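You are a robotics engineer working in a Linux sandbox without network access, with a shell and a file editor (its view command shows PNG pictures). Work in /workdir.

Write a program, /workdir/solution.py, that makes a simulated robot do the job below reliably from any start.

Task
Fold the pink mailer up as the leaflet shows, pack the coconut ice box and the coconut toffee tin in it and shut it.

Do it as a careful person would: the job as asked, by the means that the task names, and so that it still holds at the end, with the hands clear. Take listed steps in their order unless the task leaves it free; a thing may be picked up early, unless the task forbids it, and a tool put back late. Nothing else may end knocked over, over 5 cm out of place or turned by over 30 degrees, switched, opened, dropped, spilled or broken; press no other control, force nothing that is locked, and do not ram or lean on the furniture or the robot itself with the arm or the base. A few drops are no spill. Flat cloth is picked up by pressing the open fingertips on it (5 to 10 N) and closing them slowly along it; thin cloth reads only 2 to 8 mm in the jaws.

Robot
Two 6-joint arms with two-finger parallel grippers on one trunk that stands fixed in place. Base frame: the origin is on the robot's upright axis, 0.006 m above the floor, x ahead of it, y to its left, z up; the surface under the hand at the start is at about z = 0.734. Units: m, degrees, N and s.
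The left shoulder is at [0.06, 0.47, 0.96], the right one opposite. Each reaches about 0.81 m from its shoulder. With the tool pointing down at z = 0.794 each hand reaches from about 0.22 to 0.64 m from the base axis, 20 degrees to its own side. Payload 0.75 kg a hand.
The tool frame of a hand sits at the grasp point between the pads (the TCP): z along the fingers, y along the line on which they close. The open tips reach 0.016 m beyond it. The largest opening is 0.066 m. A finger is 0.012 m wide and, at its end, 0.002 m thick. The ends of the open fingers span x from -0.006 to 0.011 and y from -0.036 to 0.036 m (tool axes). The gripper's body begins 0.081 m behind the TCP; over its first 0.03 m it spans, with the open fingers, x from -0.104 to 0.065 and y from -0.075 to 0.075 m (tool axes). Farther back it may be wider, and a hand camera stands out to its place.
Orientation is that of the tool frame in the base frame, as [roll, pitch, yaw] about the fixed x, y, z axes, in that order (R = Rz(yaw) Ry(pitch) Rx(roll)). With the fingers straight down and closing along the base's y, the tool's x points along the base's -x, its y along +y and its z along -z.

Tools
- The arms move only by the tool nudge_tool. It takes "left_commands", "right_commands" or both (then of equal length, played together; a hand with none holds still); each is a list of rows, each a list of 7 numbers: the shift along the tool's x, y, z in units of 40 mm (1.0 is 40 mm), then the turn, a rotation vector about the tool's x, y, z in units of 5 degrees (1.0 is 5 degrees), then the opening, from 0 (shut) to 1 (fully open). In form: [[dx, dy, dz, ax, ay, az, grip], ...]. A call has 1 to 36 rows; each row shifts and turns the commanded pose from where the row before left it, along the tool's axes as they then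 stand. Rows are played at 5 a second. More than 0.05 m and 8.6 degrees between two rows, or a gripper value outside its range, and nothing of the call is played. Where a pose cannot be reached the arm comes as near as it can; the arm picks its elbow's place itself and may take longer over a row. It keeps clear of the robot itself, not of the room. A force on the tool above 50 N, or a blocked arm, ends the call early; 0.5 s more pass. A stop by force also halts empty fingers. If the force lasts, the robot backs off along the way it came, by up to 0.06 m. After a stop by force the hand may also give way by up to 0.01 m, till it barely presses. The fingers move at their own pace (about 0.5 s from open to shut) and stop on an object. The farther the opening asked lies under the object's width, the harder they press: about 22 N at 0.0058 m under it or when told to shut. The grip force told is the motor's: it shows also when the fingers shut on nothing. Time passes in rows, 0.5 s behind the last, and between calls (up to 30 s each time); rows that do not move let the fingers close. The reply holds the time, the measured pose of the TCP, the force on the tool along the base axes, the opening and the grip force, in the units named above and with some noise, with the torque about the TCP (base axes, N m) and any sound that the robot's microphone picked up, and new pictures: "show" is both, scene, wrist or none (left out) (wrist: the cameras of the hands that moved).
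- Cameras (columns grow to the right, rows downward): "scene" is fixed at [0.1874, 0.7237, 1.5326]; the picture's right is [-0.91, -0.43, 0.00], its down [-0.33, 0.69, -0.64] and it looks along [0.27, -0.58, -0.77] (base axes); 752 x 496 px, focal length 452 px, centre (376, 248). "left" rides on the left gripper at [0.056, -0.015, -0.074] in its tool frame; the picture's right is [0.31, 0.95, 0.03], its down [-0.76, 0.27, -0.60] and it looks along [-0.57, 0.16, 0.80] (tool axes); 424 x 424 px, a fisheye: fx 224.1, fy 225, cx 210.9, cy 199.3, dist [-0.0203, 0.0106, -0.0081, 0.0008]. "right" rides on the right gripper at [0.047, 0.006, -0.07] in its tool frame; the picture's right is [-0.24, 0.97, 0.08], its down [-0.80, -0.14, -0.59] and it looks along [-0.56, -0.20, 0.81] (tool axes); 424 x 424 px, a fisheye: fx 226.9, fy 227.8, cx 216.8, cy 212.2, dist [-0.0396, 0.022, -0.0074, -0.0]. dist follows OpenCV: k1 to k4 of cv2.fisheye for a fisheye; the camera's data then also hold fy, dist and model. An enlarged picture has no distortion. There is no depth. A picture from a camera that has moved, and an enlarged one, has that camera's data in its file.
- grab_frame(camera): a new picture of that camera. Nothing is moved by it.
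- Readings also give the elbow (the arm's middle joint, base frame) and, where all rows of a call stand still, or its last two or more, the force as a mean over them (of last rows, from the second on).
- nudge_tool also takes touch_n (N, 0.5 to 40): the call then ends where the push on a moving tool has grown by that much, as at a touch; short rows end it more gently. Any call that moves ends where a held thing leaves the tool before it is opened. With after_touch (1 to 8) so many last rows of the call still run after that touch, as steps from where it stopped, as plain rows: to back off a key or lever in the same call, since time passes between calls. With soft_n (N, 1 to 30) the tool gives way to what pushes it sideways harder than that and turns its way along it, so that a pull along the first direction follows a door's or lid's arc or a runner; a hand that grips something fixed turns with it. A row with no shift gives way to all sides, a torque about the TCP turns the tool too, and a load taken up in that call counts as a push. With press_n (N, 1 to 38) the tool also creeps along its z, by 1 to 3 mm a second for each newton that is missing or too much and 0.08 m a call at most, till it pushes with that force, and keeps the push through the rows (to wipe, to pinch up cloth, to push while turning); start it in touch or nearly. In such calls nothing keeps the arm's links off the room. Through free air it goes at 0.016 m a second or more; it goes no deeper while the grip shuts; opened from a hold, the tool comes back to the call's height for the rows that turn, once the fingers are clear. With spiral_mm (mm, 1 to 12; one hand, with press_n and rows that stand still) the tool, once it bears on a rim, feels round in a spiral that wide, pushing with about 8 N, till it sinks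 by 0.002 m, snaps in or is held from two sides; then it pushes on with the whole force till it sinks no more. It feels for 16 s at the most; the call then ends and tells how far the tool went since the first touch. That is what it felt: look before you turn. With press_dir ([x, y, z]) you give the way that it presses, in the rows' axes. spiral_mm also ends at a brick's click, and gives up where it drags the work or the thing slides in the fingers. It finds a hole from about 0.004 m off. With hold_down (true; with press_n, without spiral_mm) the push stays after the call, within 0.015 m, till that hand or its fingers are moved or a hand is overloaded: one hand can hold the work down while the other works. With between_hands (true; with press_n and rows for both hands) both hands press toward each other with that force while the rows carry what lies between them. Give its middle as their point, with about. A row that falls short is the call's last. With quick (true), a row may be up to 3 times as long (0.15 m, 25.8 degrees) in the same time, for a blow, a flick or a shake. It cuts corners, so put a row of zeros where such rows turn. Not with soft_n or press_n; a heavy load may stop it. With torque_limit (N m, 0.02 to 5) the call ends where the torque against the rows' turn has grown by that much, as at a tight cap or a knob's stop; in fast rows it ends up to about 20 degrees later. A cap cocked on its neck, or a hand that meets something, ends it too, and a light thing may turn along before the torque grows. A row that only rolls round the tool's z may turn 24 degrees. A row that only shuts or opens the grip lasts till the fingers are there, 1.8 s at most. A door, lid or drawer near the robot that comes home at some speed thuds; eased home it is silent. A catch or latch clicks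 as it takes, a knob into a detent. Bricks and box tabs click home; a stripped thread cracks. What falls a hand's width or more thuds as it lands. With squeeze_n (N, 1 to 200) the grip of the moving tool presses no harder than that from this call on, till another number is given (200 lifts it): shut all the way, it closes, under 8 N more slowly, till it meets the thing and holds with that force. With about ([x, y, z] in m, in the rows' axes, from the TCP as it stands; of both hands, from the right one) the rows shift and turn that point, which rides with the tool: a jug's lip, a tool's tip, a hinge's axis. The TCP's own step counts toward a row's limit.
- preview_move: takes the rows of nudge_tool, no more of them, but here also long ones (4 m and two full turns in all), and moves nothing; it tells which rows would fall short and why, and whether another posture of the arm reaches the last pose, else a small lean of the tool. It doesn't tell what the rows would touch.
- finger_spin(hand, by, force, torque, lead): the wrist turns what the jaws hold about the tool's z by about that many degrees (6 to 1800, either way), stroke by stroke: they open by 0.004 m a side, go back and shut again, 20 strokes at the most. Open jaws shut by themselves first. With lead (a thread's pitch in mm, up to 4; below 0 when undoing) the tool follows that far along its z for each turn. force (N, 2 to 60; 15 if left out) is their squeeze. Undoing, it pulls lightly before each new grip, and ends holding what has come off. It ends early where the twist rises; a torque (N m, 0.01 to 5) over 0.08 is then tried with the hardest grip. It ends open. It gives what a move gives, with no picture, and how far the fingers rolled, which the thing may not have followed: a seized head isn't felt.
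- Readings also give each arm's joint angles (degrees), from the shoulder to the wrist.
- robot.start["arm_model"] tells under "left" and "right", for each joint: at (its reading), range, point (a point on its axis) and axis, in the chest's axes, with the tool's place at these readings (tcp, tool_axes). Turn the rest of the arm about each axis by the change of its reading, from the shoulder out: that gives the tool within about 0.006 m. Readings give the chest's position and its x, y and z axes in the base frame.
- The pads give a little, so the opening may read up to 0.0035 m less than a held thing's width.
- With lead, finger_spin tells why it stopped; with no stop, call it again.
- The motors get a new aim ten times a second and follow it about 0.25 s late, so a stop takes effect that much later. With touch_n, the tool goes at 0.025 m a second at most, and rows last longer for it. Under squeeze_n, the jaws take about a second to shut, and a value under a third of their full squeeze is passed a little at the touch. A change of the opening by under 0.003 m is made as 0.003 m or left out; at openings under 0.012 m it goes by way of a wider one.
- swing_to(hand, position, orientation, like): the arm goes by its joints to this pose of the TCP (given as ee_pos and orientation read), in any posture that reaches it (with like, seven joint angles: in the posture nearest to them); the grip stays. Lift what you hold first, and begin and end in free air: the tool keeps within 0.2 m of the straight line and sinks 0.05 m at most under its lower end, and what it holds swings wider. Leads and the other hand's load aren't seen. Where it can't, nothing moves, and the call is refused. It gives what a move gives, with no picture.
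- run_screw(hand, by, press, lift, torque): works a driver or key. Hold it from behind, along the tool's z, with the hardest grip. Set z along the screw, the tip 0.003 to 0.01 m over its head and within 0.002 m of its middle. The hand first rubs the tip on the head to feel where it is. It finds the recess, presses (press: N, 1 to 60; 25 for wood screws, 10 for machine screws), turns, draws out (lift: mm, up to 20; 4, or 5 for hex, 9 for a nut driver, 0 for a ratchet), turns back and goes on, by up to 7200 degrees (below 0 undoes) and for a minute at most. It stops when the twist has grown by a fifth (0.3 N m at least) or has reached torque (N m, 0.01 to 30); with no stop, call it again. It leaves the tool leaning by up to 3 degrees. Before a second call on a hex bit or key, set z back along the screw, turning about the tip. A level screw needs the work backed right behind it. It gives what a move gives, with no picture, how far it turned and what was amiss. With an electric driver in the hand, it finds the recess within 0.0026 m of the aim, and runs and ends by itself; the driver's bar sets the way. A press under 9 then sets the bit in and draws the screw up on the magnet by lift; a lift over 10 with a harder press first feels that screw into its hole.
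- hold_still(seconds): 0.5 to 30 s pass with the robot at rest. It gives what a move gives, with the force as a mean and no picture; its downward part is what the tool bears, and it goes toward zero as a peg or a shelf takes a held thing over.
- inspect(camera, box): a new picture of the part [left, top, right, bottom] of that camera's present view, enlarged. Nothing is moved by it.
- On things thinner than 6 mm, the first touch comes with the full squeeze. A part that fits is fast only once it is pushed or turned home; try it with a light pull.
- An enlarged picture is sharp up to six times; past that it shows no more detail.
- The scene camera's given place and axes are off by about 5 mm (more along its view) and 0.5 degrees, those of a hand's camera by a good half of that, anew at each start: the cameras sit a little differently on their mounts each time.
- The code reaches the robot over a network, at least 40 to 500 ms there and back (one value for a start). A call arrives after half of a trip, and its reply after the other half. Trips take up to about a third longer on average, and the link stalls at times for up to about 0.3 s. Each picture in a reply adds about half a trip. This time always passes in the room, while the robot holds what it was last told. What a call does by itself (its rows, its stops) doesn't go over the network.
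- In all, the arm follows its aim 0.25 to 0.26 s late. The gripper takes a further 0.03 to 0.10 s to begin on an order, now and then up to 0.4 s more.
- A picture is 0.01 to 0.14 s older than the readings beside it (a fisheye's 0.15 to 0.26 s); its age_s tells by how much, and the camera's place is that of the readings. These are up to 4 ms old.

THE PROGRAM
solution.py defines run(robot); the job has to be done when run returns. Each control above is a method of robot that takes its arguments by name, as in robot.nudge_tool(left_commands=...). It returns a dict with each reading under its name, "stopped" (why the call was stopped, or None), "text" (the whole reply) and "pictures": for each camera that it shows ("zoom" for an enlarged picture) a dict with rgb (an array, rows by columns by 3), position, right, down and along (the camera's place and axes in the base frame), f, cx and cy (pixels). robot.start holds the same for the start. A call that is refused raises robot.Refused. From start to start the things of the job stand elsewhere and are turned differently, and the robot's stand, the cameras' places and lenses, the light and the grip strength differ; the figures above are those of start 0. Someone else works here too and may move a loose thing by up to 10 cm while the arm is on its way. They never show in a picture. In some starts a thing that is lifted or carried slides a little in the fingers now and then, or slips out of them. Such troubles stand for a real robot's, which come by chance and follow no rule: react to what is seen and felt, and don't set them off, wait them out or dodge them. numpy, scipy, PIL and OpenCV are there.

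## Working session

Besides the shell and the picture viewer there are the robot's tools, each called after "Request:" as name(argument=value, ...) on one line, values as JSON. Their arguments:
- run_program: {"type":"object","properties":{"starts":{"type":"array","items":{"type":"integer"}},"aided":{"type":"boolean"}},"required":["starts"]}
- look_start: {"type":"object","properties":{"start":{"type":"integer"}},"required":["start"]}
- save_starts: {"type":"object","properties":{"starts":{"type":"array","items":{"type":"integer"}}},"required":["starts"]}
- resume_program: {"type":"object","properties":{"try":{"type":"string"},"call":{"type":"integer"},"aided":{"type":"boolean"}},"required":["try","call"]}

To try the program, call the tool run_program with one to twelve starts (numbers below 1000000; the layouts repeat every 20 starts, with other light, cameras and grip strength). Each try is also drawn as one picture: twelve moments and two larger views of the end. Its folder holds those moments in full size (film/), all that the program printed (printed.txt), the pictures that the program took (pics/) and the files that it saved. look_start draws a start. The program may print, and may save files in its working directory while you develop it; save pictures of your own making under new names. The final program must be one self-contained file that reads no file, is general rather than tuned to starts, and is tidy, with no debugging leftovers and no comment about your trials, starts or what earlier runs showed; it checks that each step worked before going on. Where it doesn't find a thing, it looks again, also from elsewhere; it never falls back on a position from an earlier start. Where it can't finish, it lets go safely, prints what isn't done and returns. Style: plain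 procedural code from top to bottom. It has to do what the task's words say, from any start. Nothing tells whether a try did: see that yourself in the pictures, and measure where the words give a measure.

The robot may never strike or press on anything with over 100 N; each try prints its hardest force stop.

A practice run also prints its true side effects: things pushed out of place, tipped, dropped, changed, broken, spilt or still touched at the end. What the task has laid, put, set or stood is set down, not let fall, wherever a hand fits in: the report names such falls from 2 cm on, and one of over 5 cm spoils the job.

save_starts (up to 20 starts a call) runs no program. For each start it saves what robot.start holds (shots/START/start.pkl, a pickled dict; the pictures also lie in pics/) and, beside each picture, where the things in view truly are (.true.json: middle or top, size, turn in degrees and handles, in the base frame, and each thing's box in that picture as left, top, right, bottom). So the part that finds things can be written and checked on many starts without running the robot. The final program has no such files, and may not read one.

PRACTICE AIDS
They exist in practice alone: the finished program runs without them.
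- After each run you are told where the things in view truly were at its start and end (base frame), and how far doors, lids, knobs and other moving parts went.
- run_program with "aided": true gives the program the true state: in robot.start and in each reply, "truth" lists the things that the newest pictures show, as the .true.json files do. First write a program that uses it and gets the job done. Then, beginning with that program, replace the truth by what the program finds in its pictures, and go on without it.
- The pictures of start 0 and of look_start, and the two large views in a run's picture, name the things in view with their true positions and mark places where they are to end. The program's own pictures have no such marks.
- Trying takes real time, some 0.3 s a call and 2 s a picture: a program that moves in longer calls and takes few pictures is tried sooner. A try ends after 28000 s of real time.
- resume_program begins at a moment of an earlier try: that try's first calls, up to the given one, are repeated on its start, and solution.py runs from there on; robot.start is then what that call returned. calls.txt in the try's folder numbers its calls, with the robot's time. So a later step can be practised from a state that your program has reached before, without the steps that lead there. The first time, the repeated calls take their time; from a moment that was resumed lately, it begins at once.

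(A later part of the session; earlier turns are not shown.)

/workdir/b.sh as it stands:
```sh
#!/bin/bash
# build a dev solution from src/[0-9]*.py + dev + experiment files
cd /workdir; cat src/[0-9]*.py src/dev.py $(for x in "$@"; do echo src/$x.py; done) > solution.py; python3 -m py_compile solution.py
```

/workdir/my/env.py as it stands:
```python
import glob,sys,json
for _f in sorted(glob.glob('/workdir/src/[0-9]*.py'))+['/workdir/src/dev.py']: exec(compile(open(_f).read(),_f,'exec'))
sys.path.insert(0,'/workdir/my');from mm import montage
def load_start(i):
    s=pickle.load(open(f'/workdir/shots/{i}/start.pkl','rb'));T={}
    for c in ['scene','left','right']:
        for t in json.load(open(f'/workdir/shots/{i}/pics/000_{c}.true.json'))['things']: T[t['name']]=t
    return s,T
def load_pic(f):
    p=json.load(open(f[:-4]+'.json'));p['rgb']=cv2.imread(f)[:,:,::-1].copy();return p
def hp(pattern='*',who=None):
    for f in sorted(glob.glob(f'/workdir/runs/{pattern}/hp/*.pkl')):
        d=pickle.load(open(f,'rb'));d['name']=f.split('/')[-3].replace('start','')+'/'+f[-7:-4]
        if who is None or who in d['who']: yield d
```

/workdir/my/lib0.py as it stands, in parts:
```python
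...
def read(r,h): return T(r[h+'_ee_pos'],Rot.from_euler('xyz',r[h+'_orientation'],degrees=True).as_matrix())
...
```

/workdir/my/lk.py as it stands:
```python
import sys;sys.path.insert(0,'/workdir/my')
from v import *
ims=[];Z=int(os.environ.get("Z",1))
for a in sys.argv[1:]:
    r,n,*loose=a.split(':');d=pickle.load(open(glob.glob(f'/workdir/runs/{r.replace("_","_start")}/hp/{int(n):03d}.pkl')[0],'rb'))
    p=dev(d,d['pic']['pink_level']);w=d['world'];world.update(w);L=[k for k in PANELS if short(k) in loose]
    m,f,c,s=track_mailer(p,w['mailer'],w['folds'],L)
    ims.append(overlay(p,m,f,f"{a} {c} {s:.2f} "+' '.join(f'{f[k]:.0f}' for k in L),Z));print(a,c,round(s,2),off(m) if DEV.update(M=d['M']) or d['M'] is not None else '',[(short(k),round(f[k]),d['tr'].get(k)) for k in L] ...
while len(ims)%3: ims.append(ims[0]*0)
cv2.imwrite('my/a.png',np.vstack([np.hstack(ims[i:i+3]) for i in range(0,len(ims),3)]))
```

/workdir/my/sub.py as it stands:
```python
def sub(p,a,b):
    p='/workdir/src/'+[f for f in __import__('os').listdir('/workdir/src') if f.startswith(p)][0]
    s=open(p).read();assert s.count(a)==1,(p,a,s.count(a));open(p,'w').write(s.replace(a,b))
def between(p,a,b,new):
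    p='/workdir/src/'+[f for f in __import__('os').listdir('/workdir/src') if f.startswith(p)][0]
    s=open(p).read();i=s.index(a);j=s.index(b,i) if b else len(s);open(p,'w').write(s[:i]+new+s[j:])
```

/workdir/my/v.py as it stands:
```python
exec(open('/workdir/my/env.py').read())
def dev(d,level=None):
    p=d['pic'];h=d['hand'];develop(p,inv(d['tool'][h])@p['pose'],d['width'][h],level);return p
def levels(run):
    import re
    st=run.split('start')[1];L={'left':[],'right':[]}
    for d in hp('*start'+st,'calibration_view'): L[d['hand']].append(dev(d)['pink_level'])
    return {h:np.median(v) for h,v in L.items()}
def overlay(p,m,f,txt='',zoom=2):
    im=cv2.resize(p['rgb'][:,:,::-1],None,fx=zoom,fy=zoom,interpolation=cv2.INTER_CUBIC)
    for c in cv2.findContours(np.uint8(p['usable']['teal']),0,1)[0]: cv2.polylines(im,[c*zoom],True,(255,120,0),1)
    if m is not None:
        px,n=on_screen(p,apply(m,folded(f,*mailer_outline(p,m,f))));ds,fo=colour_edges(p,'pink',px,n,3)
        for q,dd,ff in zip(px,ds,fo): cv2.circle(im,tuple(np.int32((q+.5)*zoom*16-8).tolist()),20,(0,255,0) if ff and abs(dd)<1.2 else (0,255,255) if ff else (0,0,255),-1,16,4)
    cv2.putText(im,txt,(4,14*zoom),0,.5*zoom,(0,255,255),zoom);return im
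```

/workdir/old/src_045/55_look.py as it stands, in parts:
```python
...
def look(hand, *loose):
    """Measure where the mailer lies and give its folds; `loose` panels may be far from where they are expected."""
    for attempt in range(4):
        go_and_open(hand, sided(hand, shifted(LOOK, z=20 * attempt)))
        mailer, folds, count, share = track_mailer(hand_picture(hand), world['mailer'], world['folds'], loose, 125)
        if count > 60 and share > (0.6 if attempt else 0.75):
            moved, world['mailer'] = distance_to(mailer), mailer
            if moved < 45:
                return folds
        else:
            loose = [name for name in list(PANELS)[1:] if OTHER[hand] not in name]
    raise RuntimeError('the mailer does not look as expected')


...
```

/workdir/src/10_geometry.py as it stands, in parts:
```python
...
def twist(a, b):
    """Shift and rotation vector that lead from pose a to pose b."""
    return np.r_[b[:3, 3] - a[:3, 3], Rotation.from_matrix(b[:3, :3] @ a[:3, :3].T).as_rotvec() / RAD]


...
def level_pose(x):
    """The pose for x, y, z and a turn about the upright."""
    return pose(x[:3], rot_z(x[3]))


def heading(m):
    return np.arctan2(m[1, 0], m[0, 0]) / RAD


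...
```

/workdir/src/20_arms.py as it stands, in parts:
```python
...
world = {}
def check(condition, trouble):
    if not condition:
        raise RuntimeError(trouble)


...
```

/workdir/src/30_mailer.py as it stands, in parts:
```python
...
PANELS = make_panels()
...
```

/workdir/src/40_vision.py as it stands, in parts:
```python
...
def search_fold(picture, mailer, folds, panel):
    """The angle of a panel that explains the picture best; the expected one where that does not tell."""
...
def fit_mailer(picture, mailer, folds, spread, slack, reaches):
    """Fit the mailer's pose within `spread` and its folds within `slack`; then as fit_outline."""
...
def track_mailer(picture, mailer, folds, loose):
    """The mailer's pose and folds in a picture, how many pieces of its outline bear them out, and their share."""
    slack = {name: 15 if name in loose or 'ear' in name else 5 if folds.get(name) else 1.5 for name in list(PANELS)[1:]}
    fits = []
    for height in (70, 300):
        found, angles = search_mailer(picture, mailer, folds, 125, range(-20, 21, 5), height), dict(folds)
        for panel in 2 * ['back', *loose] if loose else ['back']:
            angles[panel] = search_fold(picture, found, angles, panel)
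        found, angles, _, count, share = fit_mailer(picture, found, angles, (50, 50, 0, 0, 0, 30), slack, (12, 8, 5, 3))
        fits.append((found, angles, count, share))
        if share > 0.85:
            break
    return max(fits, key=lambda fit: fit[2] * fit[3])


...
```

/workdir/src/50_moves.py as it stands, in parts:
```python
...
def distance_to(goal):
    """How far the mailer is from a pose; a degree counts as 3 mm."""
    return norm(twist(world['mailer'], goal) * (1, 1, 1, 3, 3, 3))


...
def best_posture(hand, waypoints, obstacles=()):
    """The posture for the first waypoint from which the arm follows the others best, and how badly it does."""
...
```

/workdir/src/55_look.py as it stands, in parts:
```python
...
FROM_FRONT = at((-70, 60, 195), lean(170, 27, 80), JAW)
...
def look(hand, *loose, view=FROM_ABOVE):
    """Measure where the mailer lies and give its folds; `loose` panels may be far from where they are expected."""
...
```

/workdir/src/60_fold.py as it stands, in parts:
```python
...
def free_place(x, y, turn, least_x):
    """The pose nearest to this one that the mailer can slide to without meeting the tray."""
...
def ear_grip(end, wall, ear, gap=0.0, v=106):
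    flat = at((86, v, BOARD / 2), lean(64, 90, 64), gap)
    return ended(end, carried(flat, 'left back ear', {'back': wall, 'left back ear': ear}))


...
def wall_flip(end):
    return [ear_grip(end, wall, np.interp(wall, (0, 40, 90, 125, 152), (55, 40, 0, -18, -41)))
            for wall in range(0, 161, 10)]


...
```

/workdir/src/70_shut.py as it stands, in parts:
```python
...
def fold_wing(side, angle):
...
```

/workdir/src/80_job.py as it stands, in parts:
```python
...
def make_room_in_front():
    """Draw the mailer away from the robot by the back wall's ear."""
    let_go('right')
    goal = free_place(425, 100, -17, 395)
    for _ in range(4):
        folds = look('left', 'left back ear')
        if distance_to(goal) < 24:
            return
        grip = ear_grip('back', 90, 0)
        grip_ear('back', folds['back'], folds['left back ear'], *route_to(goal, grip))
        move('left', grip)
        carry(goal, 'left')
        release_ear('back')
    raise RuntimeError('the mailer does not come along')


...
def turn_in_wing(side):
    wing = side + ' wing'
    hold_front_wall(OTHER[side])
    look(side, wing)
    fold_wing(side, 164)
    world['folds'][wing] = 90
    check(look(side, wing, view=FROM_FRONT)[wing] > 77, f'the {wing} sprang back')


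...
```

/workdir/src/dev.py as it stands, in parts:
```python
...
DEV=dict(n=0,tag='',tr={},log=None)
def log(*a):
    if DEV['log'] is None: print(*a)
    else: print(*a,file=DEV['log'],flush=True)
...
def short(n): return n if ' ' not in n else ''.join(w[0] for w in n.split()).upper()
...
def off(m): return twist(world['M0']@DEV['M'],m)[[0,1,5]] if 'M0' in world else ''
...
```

View /workdir/my/a.png

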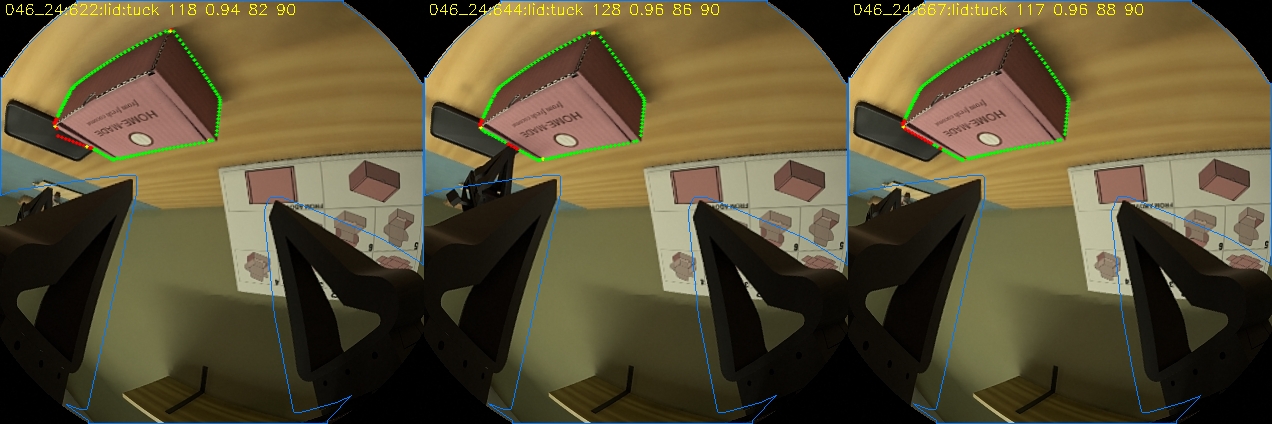

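```bash
cd /workdir
python3 - <<'E'
exec(open('/workdir/my/sub.py').read())
sub('40',"""    slack = {name: 15 if name in loose or 'ear' in name else 5 if folds.get(name) else 1.5 for name in list(PANELS)[1:]}
    fits = []
""","""    fits = []
""")
sub('40',"""            angles[panel] = search_fold(picture, found, angles, panel)
""","""            angles[panel] = search_fold(picture, found, angles, panel)
        slack = {name: 15 if 'ear' in name else 5 if name in loose or folds.get(name) else 1.5
                 for name in list(PANELS)[1:]}
""")
sub('80',"""    goal = free_place(425, 100, -17, 395)
    for _ in range(4):
        folds = look('left', 'left back ear')
        if distance_to(goal) < 24:
            return
        grip = ear_grip('back', 90, 0)
""","""    for attempt in range(4):
        folds = look('left', 'left back ear')
        if best_posture('left', wall_flip('front')[::3])[1] < 8:
            return
        goal, grip = free_place(425, 100, -19 - 4 * attempt, 395), ear_grip('back', 90, 0)
""")
sub('80',"""    fold_wing(side, 164)
    world['folds'][wing] = 90
    check(look(side, wing, view=FROM_FRONT)[wing] > 77, f'the {wing} sprang back')
""","""    for angle, enough in ((164, 80), (176, 62)):
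        fold_wing(side, angle)
        world['folds'][wing] = 90
        if look(side, wing, view=FROM_FRONT)[wing] > enough:
            return
    raise RuntimeError(f'the {wing} springs back')
""")
E
cat > my/rg.py <<'E'
exec(open('/workdir/my/v.py').read())
N=0
for run in sorted(glob.glob('/workdir/runs/'+sys.argv[1])):
  for l in open(run+'/log.txt'):
    m=re.match(r'LOOK (\d+) \[(.*?)\].* (\d+) ([\d.]+) (\w+=.*)',l)
    if not m: continue
    old={k:int(v) for k,v in re.findall(r'(\w+)=(-?\d+)',m.group(5))}
    if len(old)<2 and len(sys.argv)<3: continue
    d=pickle.load(open(f'{run}/hp/{int(m.group(1)):03d}.pkl','rb'));p=dev(d,d['pic']['pink_level']);w=d['world'];world.update(w)
    L=[k for k in PANELS if short(k) in old and (k!='back' or 'stand_wall' in d['who'] and 'front' not in old)]
    M,f,c,s=track_mailer(p,w['mailer'],w['folds'],L);N+=1
    dp=np.r_[M[:2,3],heading(M)]-np.array(m.group(2).split(),float)
    ch=[(short(k),old[short(k)],round(f[k]),d['tr'].get(k)) for k in L if abs(f[k]-old[short(k)])>3]
    if abs(dp).max()>1.5 or ch or s<float(m.group(4))-.04: print(run[-11:],m.group(1),dp,m.group(4),round(s,2),ch[:4])
print(N)
E
(python3 my/rg.py '045*' > my/o1.txt & python3 my/rg.py '046*' > my/o2.txt; wait); cat my/o1.txt my/o2.txt
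```

```text
045_start21 215 [ 13.3 -49.    1.1] 0.48 0.92 [('LBE', 92, 6, 5.9)]
045_start21 218 [ 13.5 -48.9   1.4] 0.43 0.92 [('front', 87, 83, 82.7), ('tuck', -6, 0, -0.9), ('LFE', 97, 87, 93.8), ('LBE', 92, 5, 5.9)]
045_start21 221 [ 10.  -46.6   0.3] 0.39 0.93 [('lid', -6, -1, -1.4), ('LFE', 94, 88, 93.8), ('LBE', 90, 5, 5.9), ('LO', -13, 2, -8.1)]
045_start21 224 [4.4 0.8 0.5] 0.74 0.92 [('front', 102, 83, 82.7), ('LFE', 92, 87, 93.8), ('LO', 9, 2, -8.1), ('LI', -7, 0, -0.0)]
045_start21 346 [ 0.6 -2.6  0.5] 0.67 0.63 [('RO', 83, 86, 89.6), ('RI', 104, 95, 86.5)]
045_start21 349 [0.1 0.4 0.2] 0.67 0.68 [('RFE', 92, 83, 89.5), ('RW', -13, -8, 1.3)]
045_start21 367 [ 0.  0. -0.] 0.93 0.93 [('LT', 2, 6, 1.2)]
045_start26 323 [ 0.3 -3.6 -0.1] 0.66 0.63 [('RT', 88, 85, 80.7), ('RI', 102, 95, 98.6)]
045_start26 326 [ 0.2 -1.9  0.1] 0.64 0.66 [('RO', 66, 79, 89.6), ('RT', 89, 85, 80.7)]
045_start26 382 [ 0. -0. -0.] 0.91 0.91 [('LT', 1, 5, 1.0), ('LI', 0, -3, 1.1)]
045_start26 418 [ 0.1 -0.2 -0.3] 0.75 0.77 [('LFE', 92, 81, 90.0), ('LW', -10, -7, 0.1)]
045_start26 586 [ 0.  0. -0.] 0.89 0.89 [('LW', 97, 91, 163.8)]
045_start34 515 [-0. -0. -0.] 0.92 0.92 [('RW', 95, 90, 160.6)]
045_start34 540 [-0. -0. -0.] 0.84 0.84 [('LW', 94, 90, 158.8)]
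045_start34 596 [ 0. -0.  0.] 0.97 0.93 [('lid', 56, 60, 54.0), ('tuck', 65, 79, 51.1)]
135
046_start20 568 [-0.1 -0.2  0.1] 0.67 0.68 [('RT', 79, 84, 90.9)]
046_start20 581 [-0.   0.1 -0.1] 0.79 0.77 [('front', 82, 85, 89.9)]
046_start20 599 [-0.1  0.   0. ] 0.72 0.72 [('front', 83, 90, 90.1), ('lid', -5, -1, -0.5), ('tuck', 72, 65, 58.3)]
046_start20 637 [0. 0. 0.] 0.91 0.91 [('lid', 86, 90, 91.5)]
046_start24 348 [-0.  -0.2 -0.3] 0.74 0.77 [('front', 79, 87, 90.0), ('LW', -18, -11, 0.1)]
046_start24 537 [0. 0. 0.] 0.91 0.91 [('LW', 98, 91, 77.4)]
046_start24 573 [ 0. -0.  0.] 0.89 0.88 [('LW', 98, 91, 78.5)]
046_start24 644 [0. 0. 0.] 0.96 0.96 [('lid', 86, 90, 91.5)]
046_start31 568 [-0.  0.  0.] 0.96 0.96 [('lid', 86, 90, 91.5)]
142
```

```bash
cd /workdir && python3 my/lk.py 045_21:346 045_26:323 045_26:418 046_20:568 046_20:599 046_24:348
```

```text
045_21:346 92 0.6 [1.9 2.5 0.7] []
045_26:323 103 0.64 [2.3 4.3 1.5] []
045_26:418 119 0.76 [ 2.6 -3.  -0.6] []
046_20:568 88 0.62 [0.2 2.5 0.3] []
046_20:599 100 0.72 [-0.2 -1.2 -0.6] []
046_24:348 119 0.73 [ 2.9 -2.5 -0.8] []
```

View /workdir/my/a.png

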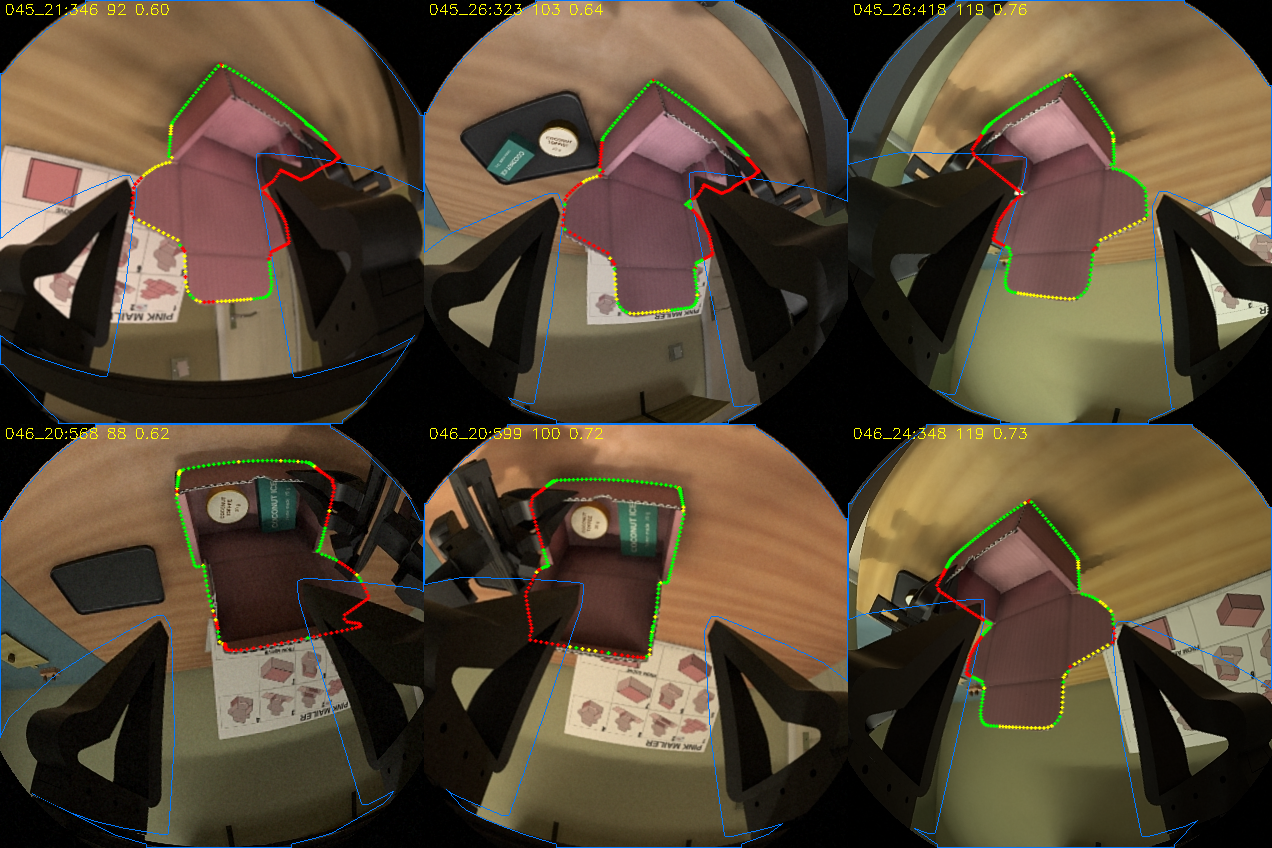

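```bash
cd /workdir && cat > my/t5.py <<'E'
exec(open('/workdir/my/v.py').read())
R=[]
for d in hp(sys.argv[1],'look'):
    w=d['world']
    if not w['folds'].get('right outer') or 'pink mailer' not in d['fresh'] or d['name'].startswith('045_22') and int(d['name'][-3:])>370: continue
    p=dev(d,d['pic']['pink_level']);world.update(w);DEV['M']=d['M']
    M,f,c,s=track_mailer(p,w['mailer'],w['folds'],[])
    slack = {name: 15 if 'ear' in name else 5 if w['folds'].get(name) else 1.5 for name in list(PANELS)[1:]}
    M2,f2,_,c2,s2=fit_mailer(p,M,w['folds'],(50,50,0,1,1,30),slack,(8,5,3))
    R.append([*off(M),s,*off(M2),s2])
    if s<.78: print(d['name'],off(M),round(s,2),off(M2),round(s2,2),twist(M,M2)[3:5],d['things']['pink mailer']['tilt'])
R=np.array(R);print(len(R),np.sqrt((R**2).mean(0)).round(2).tolist())
E
(python3 my/t5.py '045*' > my/o1.txt & python3 my/t5.py '046*' > my/o2.txt; wait); cat my/o1.txt my/o2.txt
```

```text
045_21/346 [1.9 2.5 0.7] 0.6 [ 2.5  1.1 -0.1] 0.9 [-1.3 -1.9] 2
045_21/349 [2.3 2.3 1.4] 0.64 [ 2.4  0.1 -0.1] 0.89 [-1.4 -1.7] 2
045_26/323 [2.3 4.3 1.5] 0.64 [3.1 2.7 1. ] 0.9 [-1.5 -2.1] 2
045_26/326 [2.5 5.2 2.5] 0.57 [2.7 2.5 1.2] 0.85 [-1.4 -2.1] 2
045_26/361 [2.1 4.5 1.8] 0.68 [2.6 2.4 1. ] 0.91 [-1.1 -1.6] 1
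045_26/364 [1.8 3.1 1.9] 0.71 [2.  1.2 0.8] 0.87 [-1.  -1.4] 1
045_26/415 [ 2.9 -3.  -0.4] 0.75 [ 3.3 -1.3  0.2] 0.92 [ 1.  -2.1] 1
045_26/418 [ 2.6 -3.  -0.6] 0.76 [ 2.8 -1.3  0.2] 0.94 [ 1.  -1.9] 1
83 [1.39, 1.45, 0.74, 0.9, 1.5, 1.01, 0.59, 0.94]
046_20/416 [ 0.2 -2.7 -1. ] 0.69 [ 0.3 -1.8 -0.5] 0.83 [ 0.5 -1.4] 1
046_20/544 [ 0.4  0.8 -0.2] 0.76 [ 0.4  0.7 -0.3] 0.73 [-0.  -0.3] 0
046_20/547 [ 0.4  0.6 -0.2] 0.74 [ 0.5  0.6 -0.2] 0.75 [ 0.1 -0.2] 0
046_20/550 [ 0.5  0.7 -0.1] 0.73 [0.4 0.8 0. ] 0.75 [0.1 0.1] 0
046_20/565 [ 0.1 -0.7  0.2] 0.71 [-0.3  1.5  0.5] 0.6 [-0.4 -0.1] 0
046_20/568 [0.2 2.5 0.3] 0.62 [0.1 1.8 0.3] 0.62 [-0.4  0.2] 0
046_20/578 [-0.1 -0.7 -0.7] 0.72 [-0.2 -1.3 -1.2] 0.76 [-0.5  0.2] 0
046_20/596 [-0.2 -0.9 -0.6] 0.72 [-0.6 -0.3 -0.5] 0.72 [0.2 0.9] 0
046_20/599 [-0.2 -1.2 -0.6] 0.72 [-0.4 -1.4 -0.8] 0.72 [-0.3  0.4] 0
046_24/345 [ 2.3 -1.6 -0.3] 0.68 [ 2.5 -0.  -0.1] 0.93 [ 1.4 -1.6] 1
046_24/348 [ 2.9 -2.5 -0.8] 0.73 [ 2.9 -0.4  0.1] 0.89 [ 1.4 -1.7] 1
046_31/502 [0.9 6.  0.3] 0.71 [1.  6.5 0.2] 0.78 [-0.  -0.4] 0
046_31/530 [ 1.3 -1.  -0.2] 0.72 [ 1.2 -1.1 -0.2] 0.76 [0.  0.3] 0
95 [1.18, 1.95, 0.51, 0.88, 1.18, 1.82, 0.48, 0.89]
```

```bash
cd /workdir && python3 - <<'E'
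exec(open('/workdir/my/sub.py').read())
sub('40',"""(50, 50, 0, 0, 0, 30), slack, (12, 8, 5, 3))
        fits.append((found, angles, count, share))""","""(50, 50, 0, 1, 1, 30), slack, (12, 8, 5, 3))
        fits.append((level_pose((*found[:3, 3], heading(found))), angles, count, share))""")
E
(python3 my/rg.py '045*' all > my/o1.txt & python3 my/rg.py '046*' all > my/o2.txt; wait); cat my/o1.txt my/o2.txt | cut -c1-110 | grep -v "^045_start21 2[12]"; ./b.sh
```

```text
045_start21 346 [ 1.  -4.7 -0.8] 0.67 0.9 [('RO', 83, 88, 89.6), ('RI', 104, 95, 86.5)]
045_start21 349 [ 0.7 -1.6 -0.6] 0.67 0.89 [('lid', 2, -2, 1.0), ('tuck', -3, 0, -0.9), ('RW', -13, 2, 1.3)]
045_start21 367 [0.1 0.3 0.1] 0.93 0.96 [('LT', 2, 6, 1.2)]
045_start26 323 [ 1.  -5.2 -0.5] 0.66 0.9 [('RT', 88, 85, 80.7), ('RI', 102, 95, 98.6)]
045_start26 326 [ 0.8 -3.5 -0.7] 0.64 0.85 [('RO', 66, 86, 89.6), ('RT', 89, 85, 80.7), ('RW', -8, 0, 1.3)]
045_start26 361 [ 0.4 -2.1 -0.8] 0.68 0.91 []
045_start26 364 [ 0.5 -1.6 -0.6] 0.72 0.88 [('RW', -6, 0, 1.3)]
045_start26 382 [0.3 0.6 0.1] 0.91 0.94 [('LT', 1, 6, 1.0)]
045_start26 415 [0.4 1.7 0.6] 0.75 0.91 []
045_start26 418 [0.5 1.3 0.3] 0.75 0.94 [('LW', -10, -1, 0.1)]
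045_start26 586 [0.1 0.5 0.2] 0.89 0.92 [('LW', 97, 90, 163.8)]
045_start34 515 [ 0.1 -0.4 -0.2] 0.92 0.93 [('RW', 95, 90, 160.6)]
045_start34 540 [-0.1 -0.   0. ] 0.84 0.85 [('LW', 94, 90, 158.8)]
045_start34 596 [ 0.3 -0.3 -0. ] 0.97 0.92 [('lid', 56, 59, 54.0), ('tuck', 65, 79, 51.1)]
195
046_start20 568 [-0.1 -0.4  0.1] 0.67 0.66 [('lid', 7, 2, -1.0), ('RT', 79, 85, 90.9)]
046_start20 581 [-0.1 -0.3 -0.4] 0.79 0.8 [('front', 82, 85, 89.9)]
046_start20 599 [-0.2 -0.4 -0.1] 0.72 0.65 [('front', 83, 90, 90.1), ('lid', -5, 0, -0.5), ('tuck', 72, 68, 58
046_start20 637 [-0.1 -0.1 -0.1] 0.91 0.92 [('lid', 86, 90, 91.5)]
046_start24 345 [0.3 1.6 0.2] 0.68 0.93 []
046_start24 348 [0.2 1.3 0. ] 0.74 0.88 [('front', 79, 85, 90.0), ('LW', -18, 0, 0.1)]
046_start24 537 [-0.   0.4  0.2] 0.91 0.91 [('LW', 98, 91, 77.4)]
046_start24 573 [0.2 0.2 0.2] 0.89 0.92 [('LW', 98, 90, 78.5)]
046_start24 644 [ 0.1 -0.2 -0. ] 0.96 0.95 [('lid', 86, 90, 91.5)]
046_start31 326 [ 0.2  0.2 -0. ] 0.95 0.95 [('LT', 3, 6, 1.2)]
046_start31 568 [-0.1 -0.1 -0. ] 0.96 0.96 [('lid', 86, 90, 91.5)]
205
```

Request:
run_program(starts=[25,27,28,29,30,32], aided=true)

```text
start 25: the program ran to its end; ended at 1156 s after 598 calls; force stops 0; side effects: none; picture: runs/047_start25/film.png
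truly, at the start (base frame, m): pink mailer middle [0.321, 0.121, 0.733], turned -90.0 degrees; coconut ice box middle [0.491, -0.234, 0.745], turned 20.0 degrees; pink mailer inside top [0.325, 0.121, 0.735], turned -90.0 degrees; coconut toffee tin middle [0.456, -0.139, 0.745], turned -170.0 degrees; pink mailer back wall middle [0.409, 0.121, 0.733], turned to -0.0 degrees (shut 90.0, open 0.0); pink mailer front wall middle [0.233, 0.122, 0.733], turned to 0.0 degrees (shut 90.0, open 0.0); black sweets tray middle [0.487, -0.172, 0.738], turned -167.0 degrees; pink mailer right outer wall middle [0.32, 0.006, 0.733], turned to -0.0 degrees (shut 90.0, open 0.0); pink mailer right back ear middle [0.407, 0.016, 0.733], turned to 0.0 degrees (shut 90.0, open 0.0); pink mailer left outer wall middle [0.321, 0.236, 0.733], turned to -0.0 degrees (shut 90.0, open 0.0); pink mailer right inner wall middle [0.32, -0.063, 0.733], turned to 0.0 degrees (shut 90.0, open 0.0); pink mailer left back ear middle [0.408, 0.226, 0.733], turned to 0.0 degrees (shut 90.0, open 0.0); pink mailer right front ear middle [0.233, 0.017, 0.733], turned to -0.0 degrees (shut 90.0, open 0.0); pink mailer right wall top middle [0.32, -0.029, 0.733], turned to 0.0 degrees (shut 90.0, open 0.0); pink mailer left front ear middle [0.235, 0.227, 0.733], turned to -0.0 degrees (shut 90.0, open 0.0); pink mailer left wall top middle [0.321, 0.271, 0.733], turned to 0.0 degrees (shut 90.0, open 0.0)
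truly, at the end (base frame, m): pink mailer middle [0.387, 0.079, 0.733], turned -86.0 degrees; pink mailer inside top [0.391, 0.079, 0.735], turned -86.0 degrees; pink mailer left wall top middle [0.381, 0.159, 0.796], turned to 89.5 degrees (shut 90.0, open 0.0); pink mailer left outer wall middle [0.381, 0.162, 0.765], turned to 89.6 degrees (shut 90.0, open 0.0); pink mailer left lid wing middle [0.383, 0.149, 0.771], turned to 96.0 degrees (shut 90.0, open 0.0)
truly, parts that move: pink mailer back wall turns from 90 (shut) to 0 (open) degrees: -0 at the start, -0.2 to 145.4 on the way, 90.9 at the end; pink mailer front wall turns from 90 (shut) to 0 (open) degrees: 0 at the start, 0 to 145.5 on the way, 89.4 at the end; pink mailer right outer wall turns from 90 (shut) to 0 (open) degrees: -0 at the start, -3 to 90.5 on the way, 89.6 at the end; pink mailer right back ear turns from 90 (shut) to 0 (open) degrees: 0 at the start, -20.6 to 155.5 on the way, 89.5 at the end; pink mailer left outer wall turns from 90 (shut) to 0 (open) degrees: -0 at the start, -0 to 90.4 on the way, 89.6 at the end; pink mailer right inner wall turns from 90 (shut) to 0 (open) degrees: 0 at the start, 0 to 114 on the way, 88.3 at the end; pink mailer left back ear turns from 90 (shut) to 0 (open) degrees: 0 at the start, -36 to 158.1 on the way, 89.5 at the end; pink mailer right front ear turns from 90 (shut) to 0 (open) degrees: -0 at the start, -20.3 to 162.4 on the way, 89.5 at the end
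Trouble at "shut the lid": the lid is ajar.
The mailer is folded, packed and shut.

start 27: the program ran to its end; ended at 1131 s after 543 calls; force stops 0; side effects: none; picture: runs/047_start27/film.png
truly, at the start (base frame, m): pink mailer middle [0.362, 0.169, 0.746], turned -92.0 degrees; coconut ice box middle [0.444, -0.171, 0.757], turned -141.0 degrees; pink mailer inside top [0.366, 0.168, 0.747], turned -92.0 degrees; coconut toffee tin middle [0.485, -0.241, 0.757], turned -122.0 degrees; pink mailer left outer wall middle [0.367, 0.283, 0.746], turned to -0.0 degrees (shut 90.0, open 0.0); pink mailer front wall middle [0.275, 0.172, 0.746], turned to 0.0 degrees (shut 90.0, open 0.0); pink mailer left wall top middle [0.368, 0.318, 0.746], turned to 0.0 degrees (shut 90.0, open 0.0); pink mailer left front ear middle [0.28, 0.277, 0.746], turned to -0.0 degrees (shut 90.0, open 0.0); pink mailer back wall middle [0.45, 0.165, 0.746], turned to -0.0 degrees (shut 90.0, open 0.0); pink mailer left back ear middle [0.453, 0.27, 0.746], turned to 0.0 degrees (shut 90.0, open 0.0); pink mailer left inner wall middle [0.37, 0.353, 0.746], turned to 0.0 degrees (shut 90.0, open 0.0); pink mailer right outer wall middle [0.358, 0.054, 0.746], turned to -0.0 degrees (shut 90.0, open 0.0); pink mailer right front ear middle [0.271, 0.067, 0.746], turned to -0.0 degrees (shut 90.0, open 0.0); pink mailer right back ear middle [0.445, 0.06, 0.746], turned to 0.0 degrees (shut 90.0, open 0.0); pink mailer left lid wing middle [0.541, 0.257, 0.746], turned to 0.0 degrees (shut 90.0, open 0.0); pink mailer lid middle [0.536, 0.162, 0.746], turned to -0.0 degrees (shut 90.0, open 0.0)
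truly, at the end (base frame, m): pink mailer middle [0.392, 0.079, 0.746], turned -85.0 degrees; pink mailer inside top [0.396, 0.079, 0.747], turned -85.0 degrees; pink mailer left wall top middle [0.386, 0.159, 0.809], turned to 88.5 degrees (shut 90.0, open 0.0); pink mailer left outer wall middle [0.385, 0.162, 0.777], turned to 89.6 degrees (shut 90.0, open 0.0); pink mailer left lid wing middle [0.388, 0.148, 0.783], turned to 96.7 degrees (shut 90.0, open 0.0); black sweets tray middle [0.449, -0.218, 0.75], turned 27.0 degrees
truly, parts that move: pink mailer left outer wall turns from 90 (shut) to 0 (open) degrees: -0 at the start, -0 to 90.4 on the way, 89.6 at the end; pink mailer front wall turns from 90 (shut) to 0 (open) degrees: 0 at the start, 0 to 148.9 on the way, 89.5 at the end; pink mailer left wall top turns from 90 (shut) to 0 (open) degrees: 0 at the start, -0.1 to 98.9 on the way, 88.5 at the end; pink mailer left front ear turns from 90 (shut) to 0 (open) degrees: -0 at the start, -38.9 to 160.6 on the way, 89.5 at the end; pink mailer back wall turns from 90 (shut) to 0 (open) degrees: -0 at the start, -0.2 to 148.4 on the way, 90.9 at the end; pink mailer left back ear turns from 90 (shut) to 0 (open) degrees: 0 at the start, -38.1 to 157.3 on the way, 89.5 at the end; pink mailer left inner wall turns from 90 (shut) to 0 (open) degrees: 0 at the start, 0 to 110.6 on the way, 90.9 at the end; pink mailer right outer wall turns from 90 (shut) to 0 (open) degrees: -0 at the start, -4.5 to 90.5 on the way, 89.6 at the end
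The mailer is folded, packed and shut.

start 28: the program ran to its end; ended at 1027 s after 582 calls; force stops 0; side effects: none; picture: runs/047_start28/film.png
truly, at the start (base frame, m): pink mailer middle [0.352, 0.136, 0.734], turned -121.0 degrees; coconut ice box middle [0.358, -0.223, 0.747], turned 90.0 degrees; pink mailer inside top [0.355, 0.134, 0.736], turned -121.0 degrees; coconut toffee tin middle [0.429, -0.244, 0.746], turned 128.0 degrees; pink mailer left outer wall middle [0.412, 0.234, 0.734], turned to -0.0 degrees (shut 90.0, open 0.0); pink mailer front wall middle [0.277, 0.182, 0.734], turned to 0.0 degrees (shut 90.0, open 0.0); pink mailer left front ear middle [0.333, 0.271, 0.734], turned to -0.0 degrees (shut 90.0, open 0.0); pink mailer left wall top middle [0.43, 0.264, 0.734], turned to 0.0 degrees (shut 90.0, open 0.0); pink mailer back wall middle [0.427, 0.09, 0.734], turned to -0.0 degrees (shut 90.0, open 0.0); pink mailer left back ear middle [0.481, 0.181, 0.734], turned to 0.0 degrees (shut 90.0, open 0.0); black sweets tray middle [0.399, -0.221, 0.739], turned 74.0 degrees; pink mailer right inner wall middle [0.256, -0.021, 0.734], turned to 0.0 degrees (shut 90.0, open 0.0); pink mailer right back ear middle [0.371, 0.001, 0.734], turned to 0.0 degrees (shut 90.0, open 0.0); pink mailer left inner wall middle [0.448, 0.293, 0.734], turned to 0.0 degrees (shut 90.0, open 0.0); pink mailer right wall top middle [0.274, 0.008, 0.734], turned to 0.0 degrees (shut 90.0, open 0.0); pink mailer right lid wing middle [0.451, -0.036, 0.734], turned to 0.0 degrees (shut 90.0, open 0.0)
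truly, at the end (base frame, m): pink mailer middle [0.394, 0.084, 0.734], turned -85.0 degrees; pink mailer inside top [0.398, 0.084, 0.736], turned -85.0 degrees; pink mailer left wall top middle [0.387, 0.164, 0.797], turned to 87.9 degrees (shut 90.0, open 0.0); black sweets tray middle [0.399, -0.221, 0.739], turned 74.0 degrees; pink mailer left outer wall middle [0.386, 0.167, 0.766], turned to 89.6 degrees (shut 90.0, open 0.0); pink mailer left lid wing middle [0.389, 0.154, 0.772], turned to 95.3 degrees (shut 90.0, open 0.0)
truly, parts that move: pink mailer left outer wall turns from 90 (shut) to 0 (open) degrees: -0 at the start, -0 to 90.4 on the way, 89.6 at the end; pink mailer front wall turns from 90 (shut) to 0 (open) degrees: 0 at the start, 0 to 149.1 on the way, 89.5 at the end; pink mailer left front ear turns from 90 (shut) to 0 (open) degrees: -0 at the start, -37.5 to 160.6 on the way, 89.5 at the end; pink mailer left wall top turns from 90 (shut) to 0 (open) degrees: 0 at the start, -0.1 to 98.7 on the way, 87.9 at the end; pink mailer back wall turns from 90 (shut) to 0 (open) degrees: -0 at the start, -0.2 to 147.6 on the way, 90.9 at the end; pink mailer left back ear turns from 90 (shut) to 0 (open) degrees: 0 at the start, -37.5 to 156.4 on the way, 89.5 at the end; pink mailer right inner wall turns from 90 (shut) to 0 (open) degrees: 0 at the start, 0 to 111.8 on the way, 91.3 at the end; pink mailer right back ear turns from 90 (shut) to 0 (open) degrees: 0 at the start, -27.8 to 154.7 on the way, 89.5 at the end
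The mailer is folded, packed and shut.

start 29: the program ran to its end; ended at 1021 s after 569 calls; force stops 0; side effects: none; picture: runs/047_start29/film.png
truly, at the start (base frame, m): pink mailer middle [0.362, 0.153, 0.746], turned -83.0 degrees; coconut ice box middle [0.469, -0.195, 0.758], turned -132.0 degrees; pink mailer inside top [0.366, 0.153, 0.747], turned -83.0 degrees; coconut toffee tin middle [0.411, -0.145, 0.758], turned -154.0 degrees; pink mailer right inner wall middle [0.384, -0.03, 0.746], turned to 0.0 degrees (shut 90.0, open 0.0); black sweets tray middle [0.441, -0.159, 0.75], turned -154.0 degrees; pink mailer right wall top middle [0.38, 0.004, 0.746], turned to 0.0 degrees (shut 90.0, open 0.0); pink mailer right front ear middle [0.289, 0.038, 0.746], turned to -0.0 degrees (shut 90.0, open 0.0); pink mailer right outer wall middle [0.376, 0.038, 0.746], turned to -0.0 degrees (shut 90.0, open 0.0); pink mailer front wall middle [0.275, 0.142, 0.746], turned to 0.0 degrees (shut 90.0, open 0.0); pink mailer left front ear middle [0.264, 0.247, 0.746], turned to -0.0 degrees (shut 90.0, open 0.0); pink mailer left outer wall middle [0.349, 0.267, 0.746], turned to -0.0 degrees (shut 90.0, open 0.0); pink mailer right back ear middle [0.461, 0.058, 0.746], turned to 0.0 degrees (shut 90.0, open 0.0); pink mailer left wall top middle [0.345, 0.301, 0.746], turned to 0.0 degrees (shut 90.0, open 0.0); pink mailer back wall middle [0.45, 0.163, 0.746], turned to -0.0 degrees (shut 90.0, open 0.0); pink mailer left back ear middle [0.436, 0.267, 0.746], turned to 0.0 degrees (shut 90.0, open 0.0)
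truly, at the end (base frame, m): pink mailer middle [0.395, 0.076, 0.746], turned -84.0 degrees; pink mailer inside top [0.399, 0.077, 0.747], turned -84.0 degrees; pink mailer left wall top middle [0.386, 0.156, 0.809], turned to 91.4 degrees (shut 90.0, open 0.0); pink mailer left outer wall middle [0.386, 0.159, 0.778], turned to 89.6 degrees (shut 90.0, open 0.0); pink mailer left inner wall middle [0.386, 0.152, 0.778], turned to 87.9 degrees (shut 90.0, open 0.0); pink mailer left lid wing middle [0.388, 0.146, 0.783], turned to 95.0 degrees (shut 90.0, open 0.0)
truly, parts that move: pink mailer right inner wall turns from 90 (shut) to 0 (open) degrees: 0 at the start, 0 to 111.3 on the way, 88.5 at the end; pink mailer right wall top turns from 90 (shut) to 0 (open) degrees: 0 at the start, -0.1 to 99.1 on the way, 90.9 at the end; pink mailer right front ear turns from 90 (shut) to 0 (open) degrees: -0 at the start, -13.3 to 161.7 on the way, 89.5 at the end; pink mailer right outer wall turns from 90 (shut) to 0 (open) degrees: -0 at the start, -1.8 to 90.4 on the way, 89.6 at the end; pink mailer front wall turns from 90 (shut) to 0 (open) degrees: 0 at the start, 0 to 142.9 on the way, 89.3 at the end; pink mailer left front ear turns from 90 (shut) to 0 (open) degrees: -0 at the start, -34.4 to 160.7 on the way, 89.5 at the end; pink mailer left outer wall turns from 90 (shut) to 0 (open) degrees: -0 at the start, -0 to 90.4 on the way, 89.6 at the end; pink mailer right back ear turns from 90 (shut) to 0 (open) degrees: 0 at the start, -13.8 to 150.1 on the way, 89.5 at the end
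The mailer is folded, packed and shut.

start 30: the program ran to its end; ended at 1138 s after 589 calls; force stops 0; side effects: none; picture: runs/047_start30/film.png
truly, at the start (base frame, m): pink mailer middle [0.334, 0.07, 0.745], turned -112.0 degrees; coconut ice box middle [0.259, -0.34, 0.758], turned -92.0 degrees; pink mailer inside top [0.338, 0.068, 0.747], turned -112.0 degrees; coconut toffee tin middle [0.336, -0.372, 0.758], turned 118.0 degrees; pink mailer back wall middle [0.416, 0.037, 0.745], turned to -0.0 degrees (shut 90.0, open 0.0); pink mailer front wall middle [0.253, 0.102, 0.745], turned to 0.0 degrees (shut 90.0, open 0.0); pink mailer right outer wall middle [0.291, -0.037, 0.745], turned to -0.0 degrees (shut 90.0, open 0.0); pink mailer right back ear middle [0.375, -0.06, 0.745], turned to 0.0 degrees (shut 90.0, open 0.0); pink mailer left outer wall middle [0.377, 0.176, 0.745], turned to -0.0 degrees (shut 90.0, open 0.0); pink mailer left back ear middle [0.454, 0.135, 0.745], turned to 0.0 degrees (shut 90.0, open 0.0); pink mailer right front ear middle [0.215, 0.004, 0.745], turned to -0.0 degrees (shut 90.0, open 0.0); pink mailer right wall top middle [0.278, -0.07, 0.745], turned to 0.0 degrees (shut 90.0, open 0.0); pink mailer left front ear middle [0.293, 0.199, 0.745], turned to -0.0 degrees (shut 90.0, open 0.0); pink mailer lid middle [0.496, 0.005, 0.745], turned to -0.0 degrees (shut 90.0, open 0.0); pink mailer left wall top middle [0.39, 0.209, 0.745], turned to 0.0 degrees (shut 90.0, open 0.0); pink mailer right inner wall middle [0.266, -0.101, 0.745], turned to 0.0 degrees (shut 90.0, open 0.0)
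truly, at the end (base frame, m): pink mailer middle [0.393, 0.088, 0.745], turned -83.0 degrees; black sweets tray middle [0.304, -0.346, 0.75], turned 64.0 degrees; pink mailer left wall top middle [0.384, 0.167, 0.809], turned to 87.0 degrees (shut 90.0, open 0.0); pink mailer left outer wall middle [0.383, 0.171, 0.777], turned to 89.6 degrees (shut 90.0, open 0.0); pink mailer left inner wall middle [0.384, 0.163, 0.778], turned to 92.4 degrees (shut 90.0, open 0.0); pink mailer left lid wing middle [0.386, 0.156, 0.783], turned to 97.1 degrees (shut 90.0, open 0.0)
truly, parts that move: pink mailer back wall turns from 90 (shut) to 0 (open) degrees: -0 at the start, -0.2 to 150.3 on the way, 91 at the end; pink mailer front wall turns from 90 (shut) to 0 (open) degrees: 0 at the start, 0 to 149.7 on the way, 89.3 at the end; pink mailer right outer wall turns from 90 (shut) to 0 (open) degrees: -0 at the start, -2.2 to 90.5 on the way, 89.6 at the end; pink mailer right back ear turns from 90 (shut) to 0 (open) degrees: 0 at the start, -37.3 to 159.2 on the way, 89.5 at the end; pink mailer left outer wall turns from 90 (shut) to 0 (open) degrees: -0 at the start, -0 to 90.4 on the way, 89.6 at the end; pink mailer left back ear turns from 90 (shut) to 0 (open) degrees: 0 at the start, -39.6 to 160.5 on the way, 89.5 at the end; pink mailer right front ear turns from 90 (shut) to 0 (open) degrees: -0 at the start, -33.3 to 161.1 on the way, 89.5 at the end; pink mailer right wall top turns from 90 (shut) to 0 (open) degrees: 0 at the start, -0.1 to 98.6 on the way, 89.3 at the end
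Trouble at "pack the coconut toffee tin": the toffee tin is not in the jaws.
The mailer is folded, packed and shut.

start 32: the program ran to its end; ended at 1167 s after 630 calls; force stops 0; side effects: none; picture: runs/047_start32/film.png
truly, at the start (base frame, m): pink mailer middle [0.295, 0.15, 0.738], turned -97.0 degrees; coconut ice box middle [0.333, -0.259, 0.75], turned -68.0 degrees; pink mailer inside top [0.299, 0.149, 0.739], turned -97.0 degrees; coconut toffee tin middle [0.302, -0.165, 0.75], turned -114.0 degrees; black sweets tray middle [0.31, -0.231, 0.742], turned -174.0 degrees; pink mailer right inner wall middle [0.271, -0.033, 0.738], turned to 0.0 degrees (shut 90.0, open 0.0); pink mailer back wall middle [0.383, 0.138, 0.738], turned to -0.0 degrees (shut 90.0, open 0.0); pink mailer right back ear middle [0.368, 0.034, 0.738], turned to 0.0 degrees (shut 90.0, open 0.0); pink mailer right outer wall middle [0.28, 0.036, 0.738], turned to -0.0 degrees (shut 90.0, open 0.0); pink mailer right wall top middle [0.276, 0.001, 0.738], turned to 0.0 degrees (shut 90.0, open 0.0); pink mailer front wall middle [0.208, 0.161, 0.738], turned to 0.0 degrees (shut 90.0, open 0.0); pink mailer left back ear middle [0.395, 0.243, 0.738], turned to 0.0 degrees (shut 90.0, open 0.0); pink mailer left outer wall middle [0.31, 0.264, 0.738], turned to -0.0 degrees (shut 90.0, open 0.0); pink mailer lid middle [0.468, 0.127, 0.738], turned to -0.0 degrees (shut 90.0, open 0.0); pink mailer right lid wing middle [0.456, 0.033, 0.738], turned to 0.0 degrees (shut 90.0, open 0.0); pink mailer right front ear middle [0.196, 0.057, 0.738], turned to -0.0 degrees (shut 90.0, open 0.0)
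truly, at the end (base frame, m): pink mailer middle [0.39, 0.079, 0.738], turned -85.0 degrees; pink mailer inside top [0.394, 0.08, 0.739], turned -85.0 degrees; pink mailer left wall top middle [0.382, 0.159, 0.801], turned to 88.3 degrees (shut 90.0, open 0.0); black sweets tray middle [0.31, -0.231, 0.742], turned -174.0 degrees; pink mailer left outer wall middle [0.382, 0.163, 0.769], turned to 89.6 degrees (shut 90.0, open 0.0); pink mailer left lid wing middle [0.384, 0.15, 0.775], turned to 94.3 degrees (shut 90.0, open 0.0)
truly, parts that move: pink mailer right inner wall turns from 90 (shut) to 0 (open) degrees: 0 at the start, 0 to 111.2 on the way, 90.2 at the end; pink mailer back wall turns from 90 (shut) to 0 (open) degrees: -0 at the start, -0.2 to 146.3 on the way, 91 at the end; pink mailer right back ear turns from 90 (shut) to 0 (open) degrees: 0 at the start, -23.6 to 151.9 on the way, 89.5 at the end; pink mailer right outer wall turns from 90 (shut) to 0 (open) degrees: -0 at the start, -1.3 to 90.5 on the way, 89.6 at the end; pink mailer right wall top turns from 90 (shut) to 0 (open) degrees: 0 at the start, -0.1 to 95.5 on the way, 89.2 at the end; pink mailer front wall turns from 90 (shut) to 0 (open) degrees: 0 at the start, 0 to 148.4 on the way, 89.3 at the end; pink mailer left back ear turns from 90 (shut) to 0 (open) degrees: 0 at the start, -36.2 to 155.6 on the way, 89.5 at the end; pink mailer left outer wall turns from 90 (shut) to 0 (open) degrees: -0 at the start, -0 to 90.4 on the way, 89.6 at the end
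Trouble at "pack the coconut toffee tin": the toffee tin is not in the jaws.
The mailer is folded, packed and shut.
```

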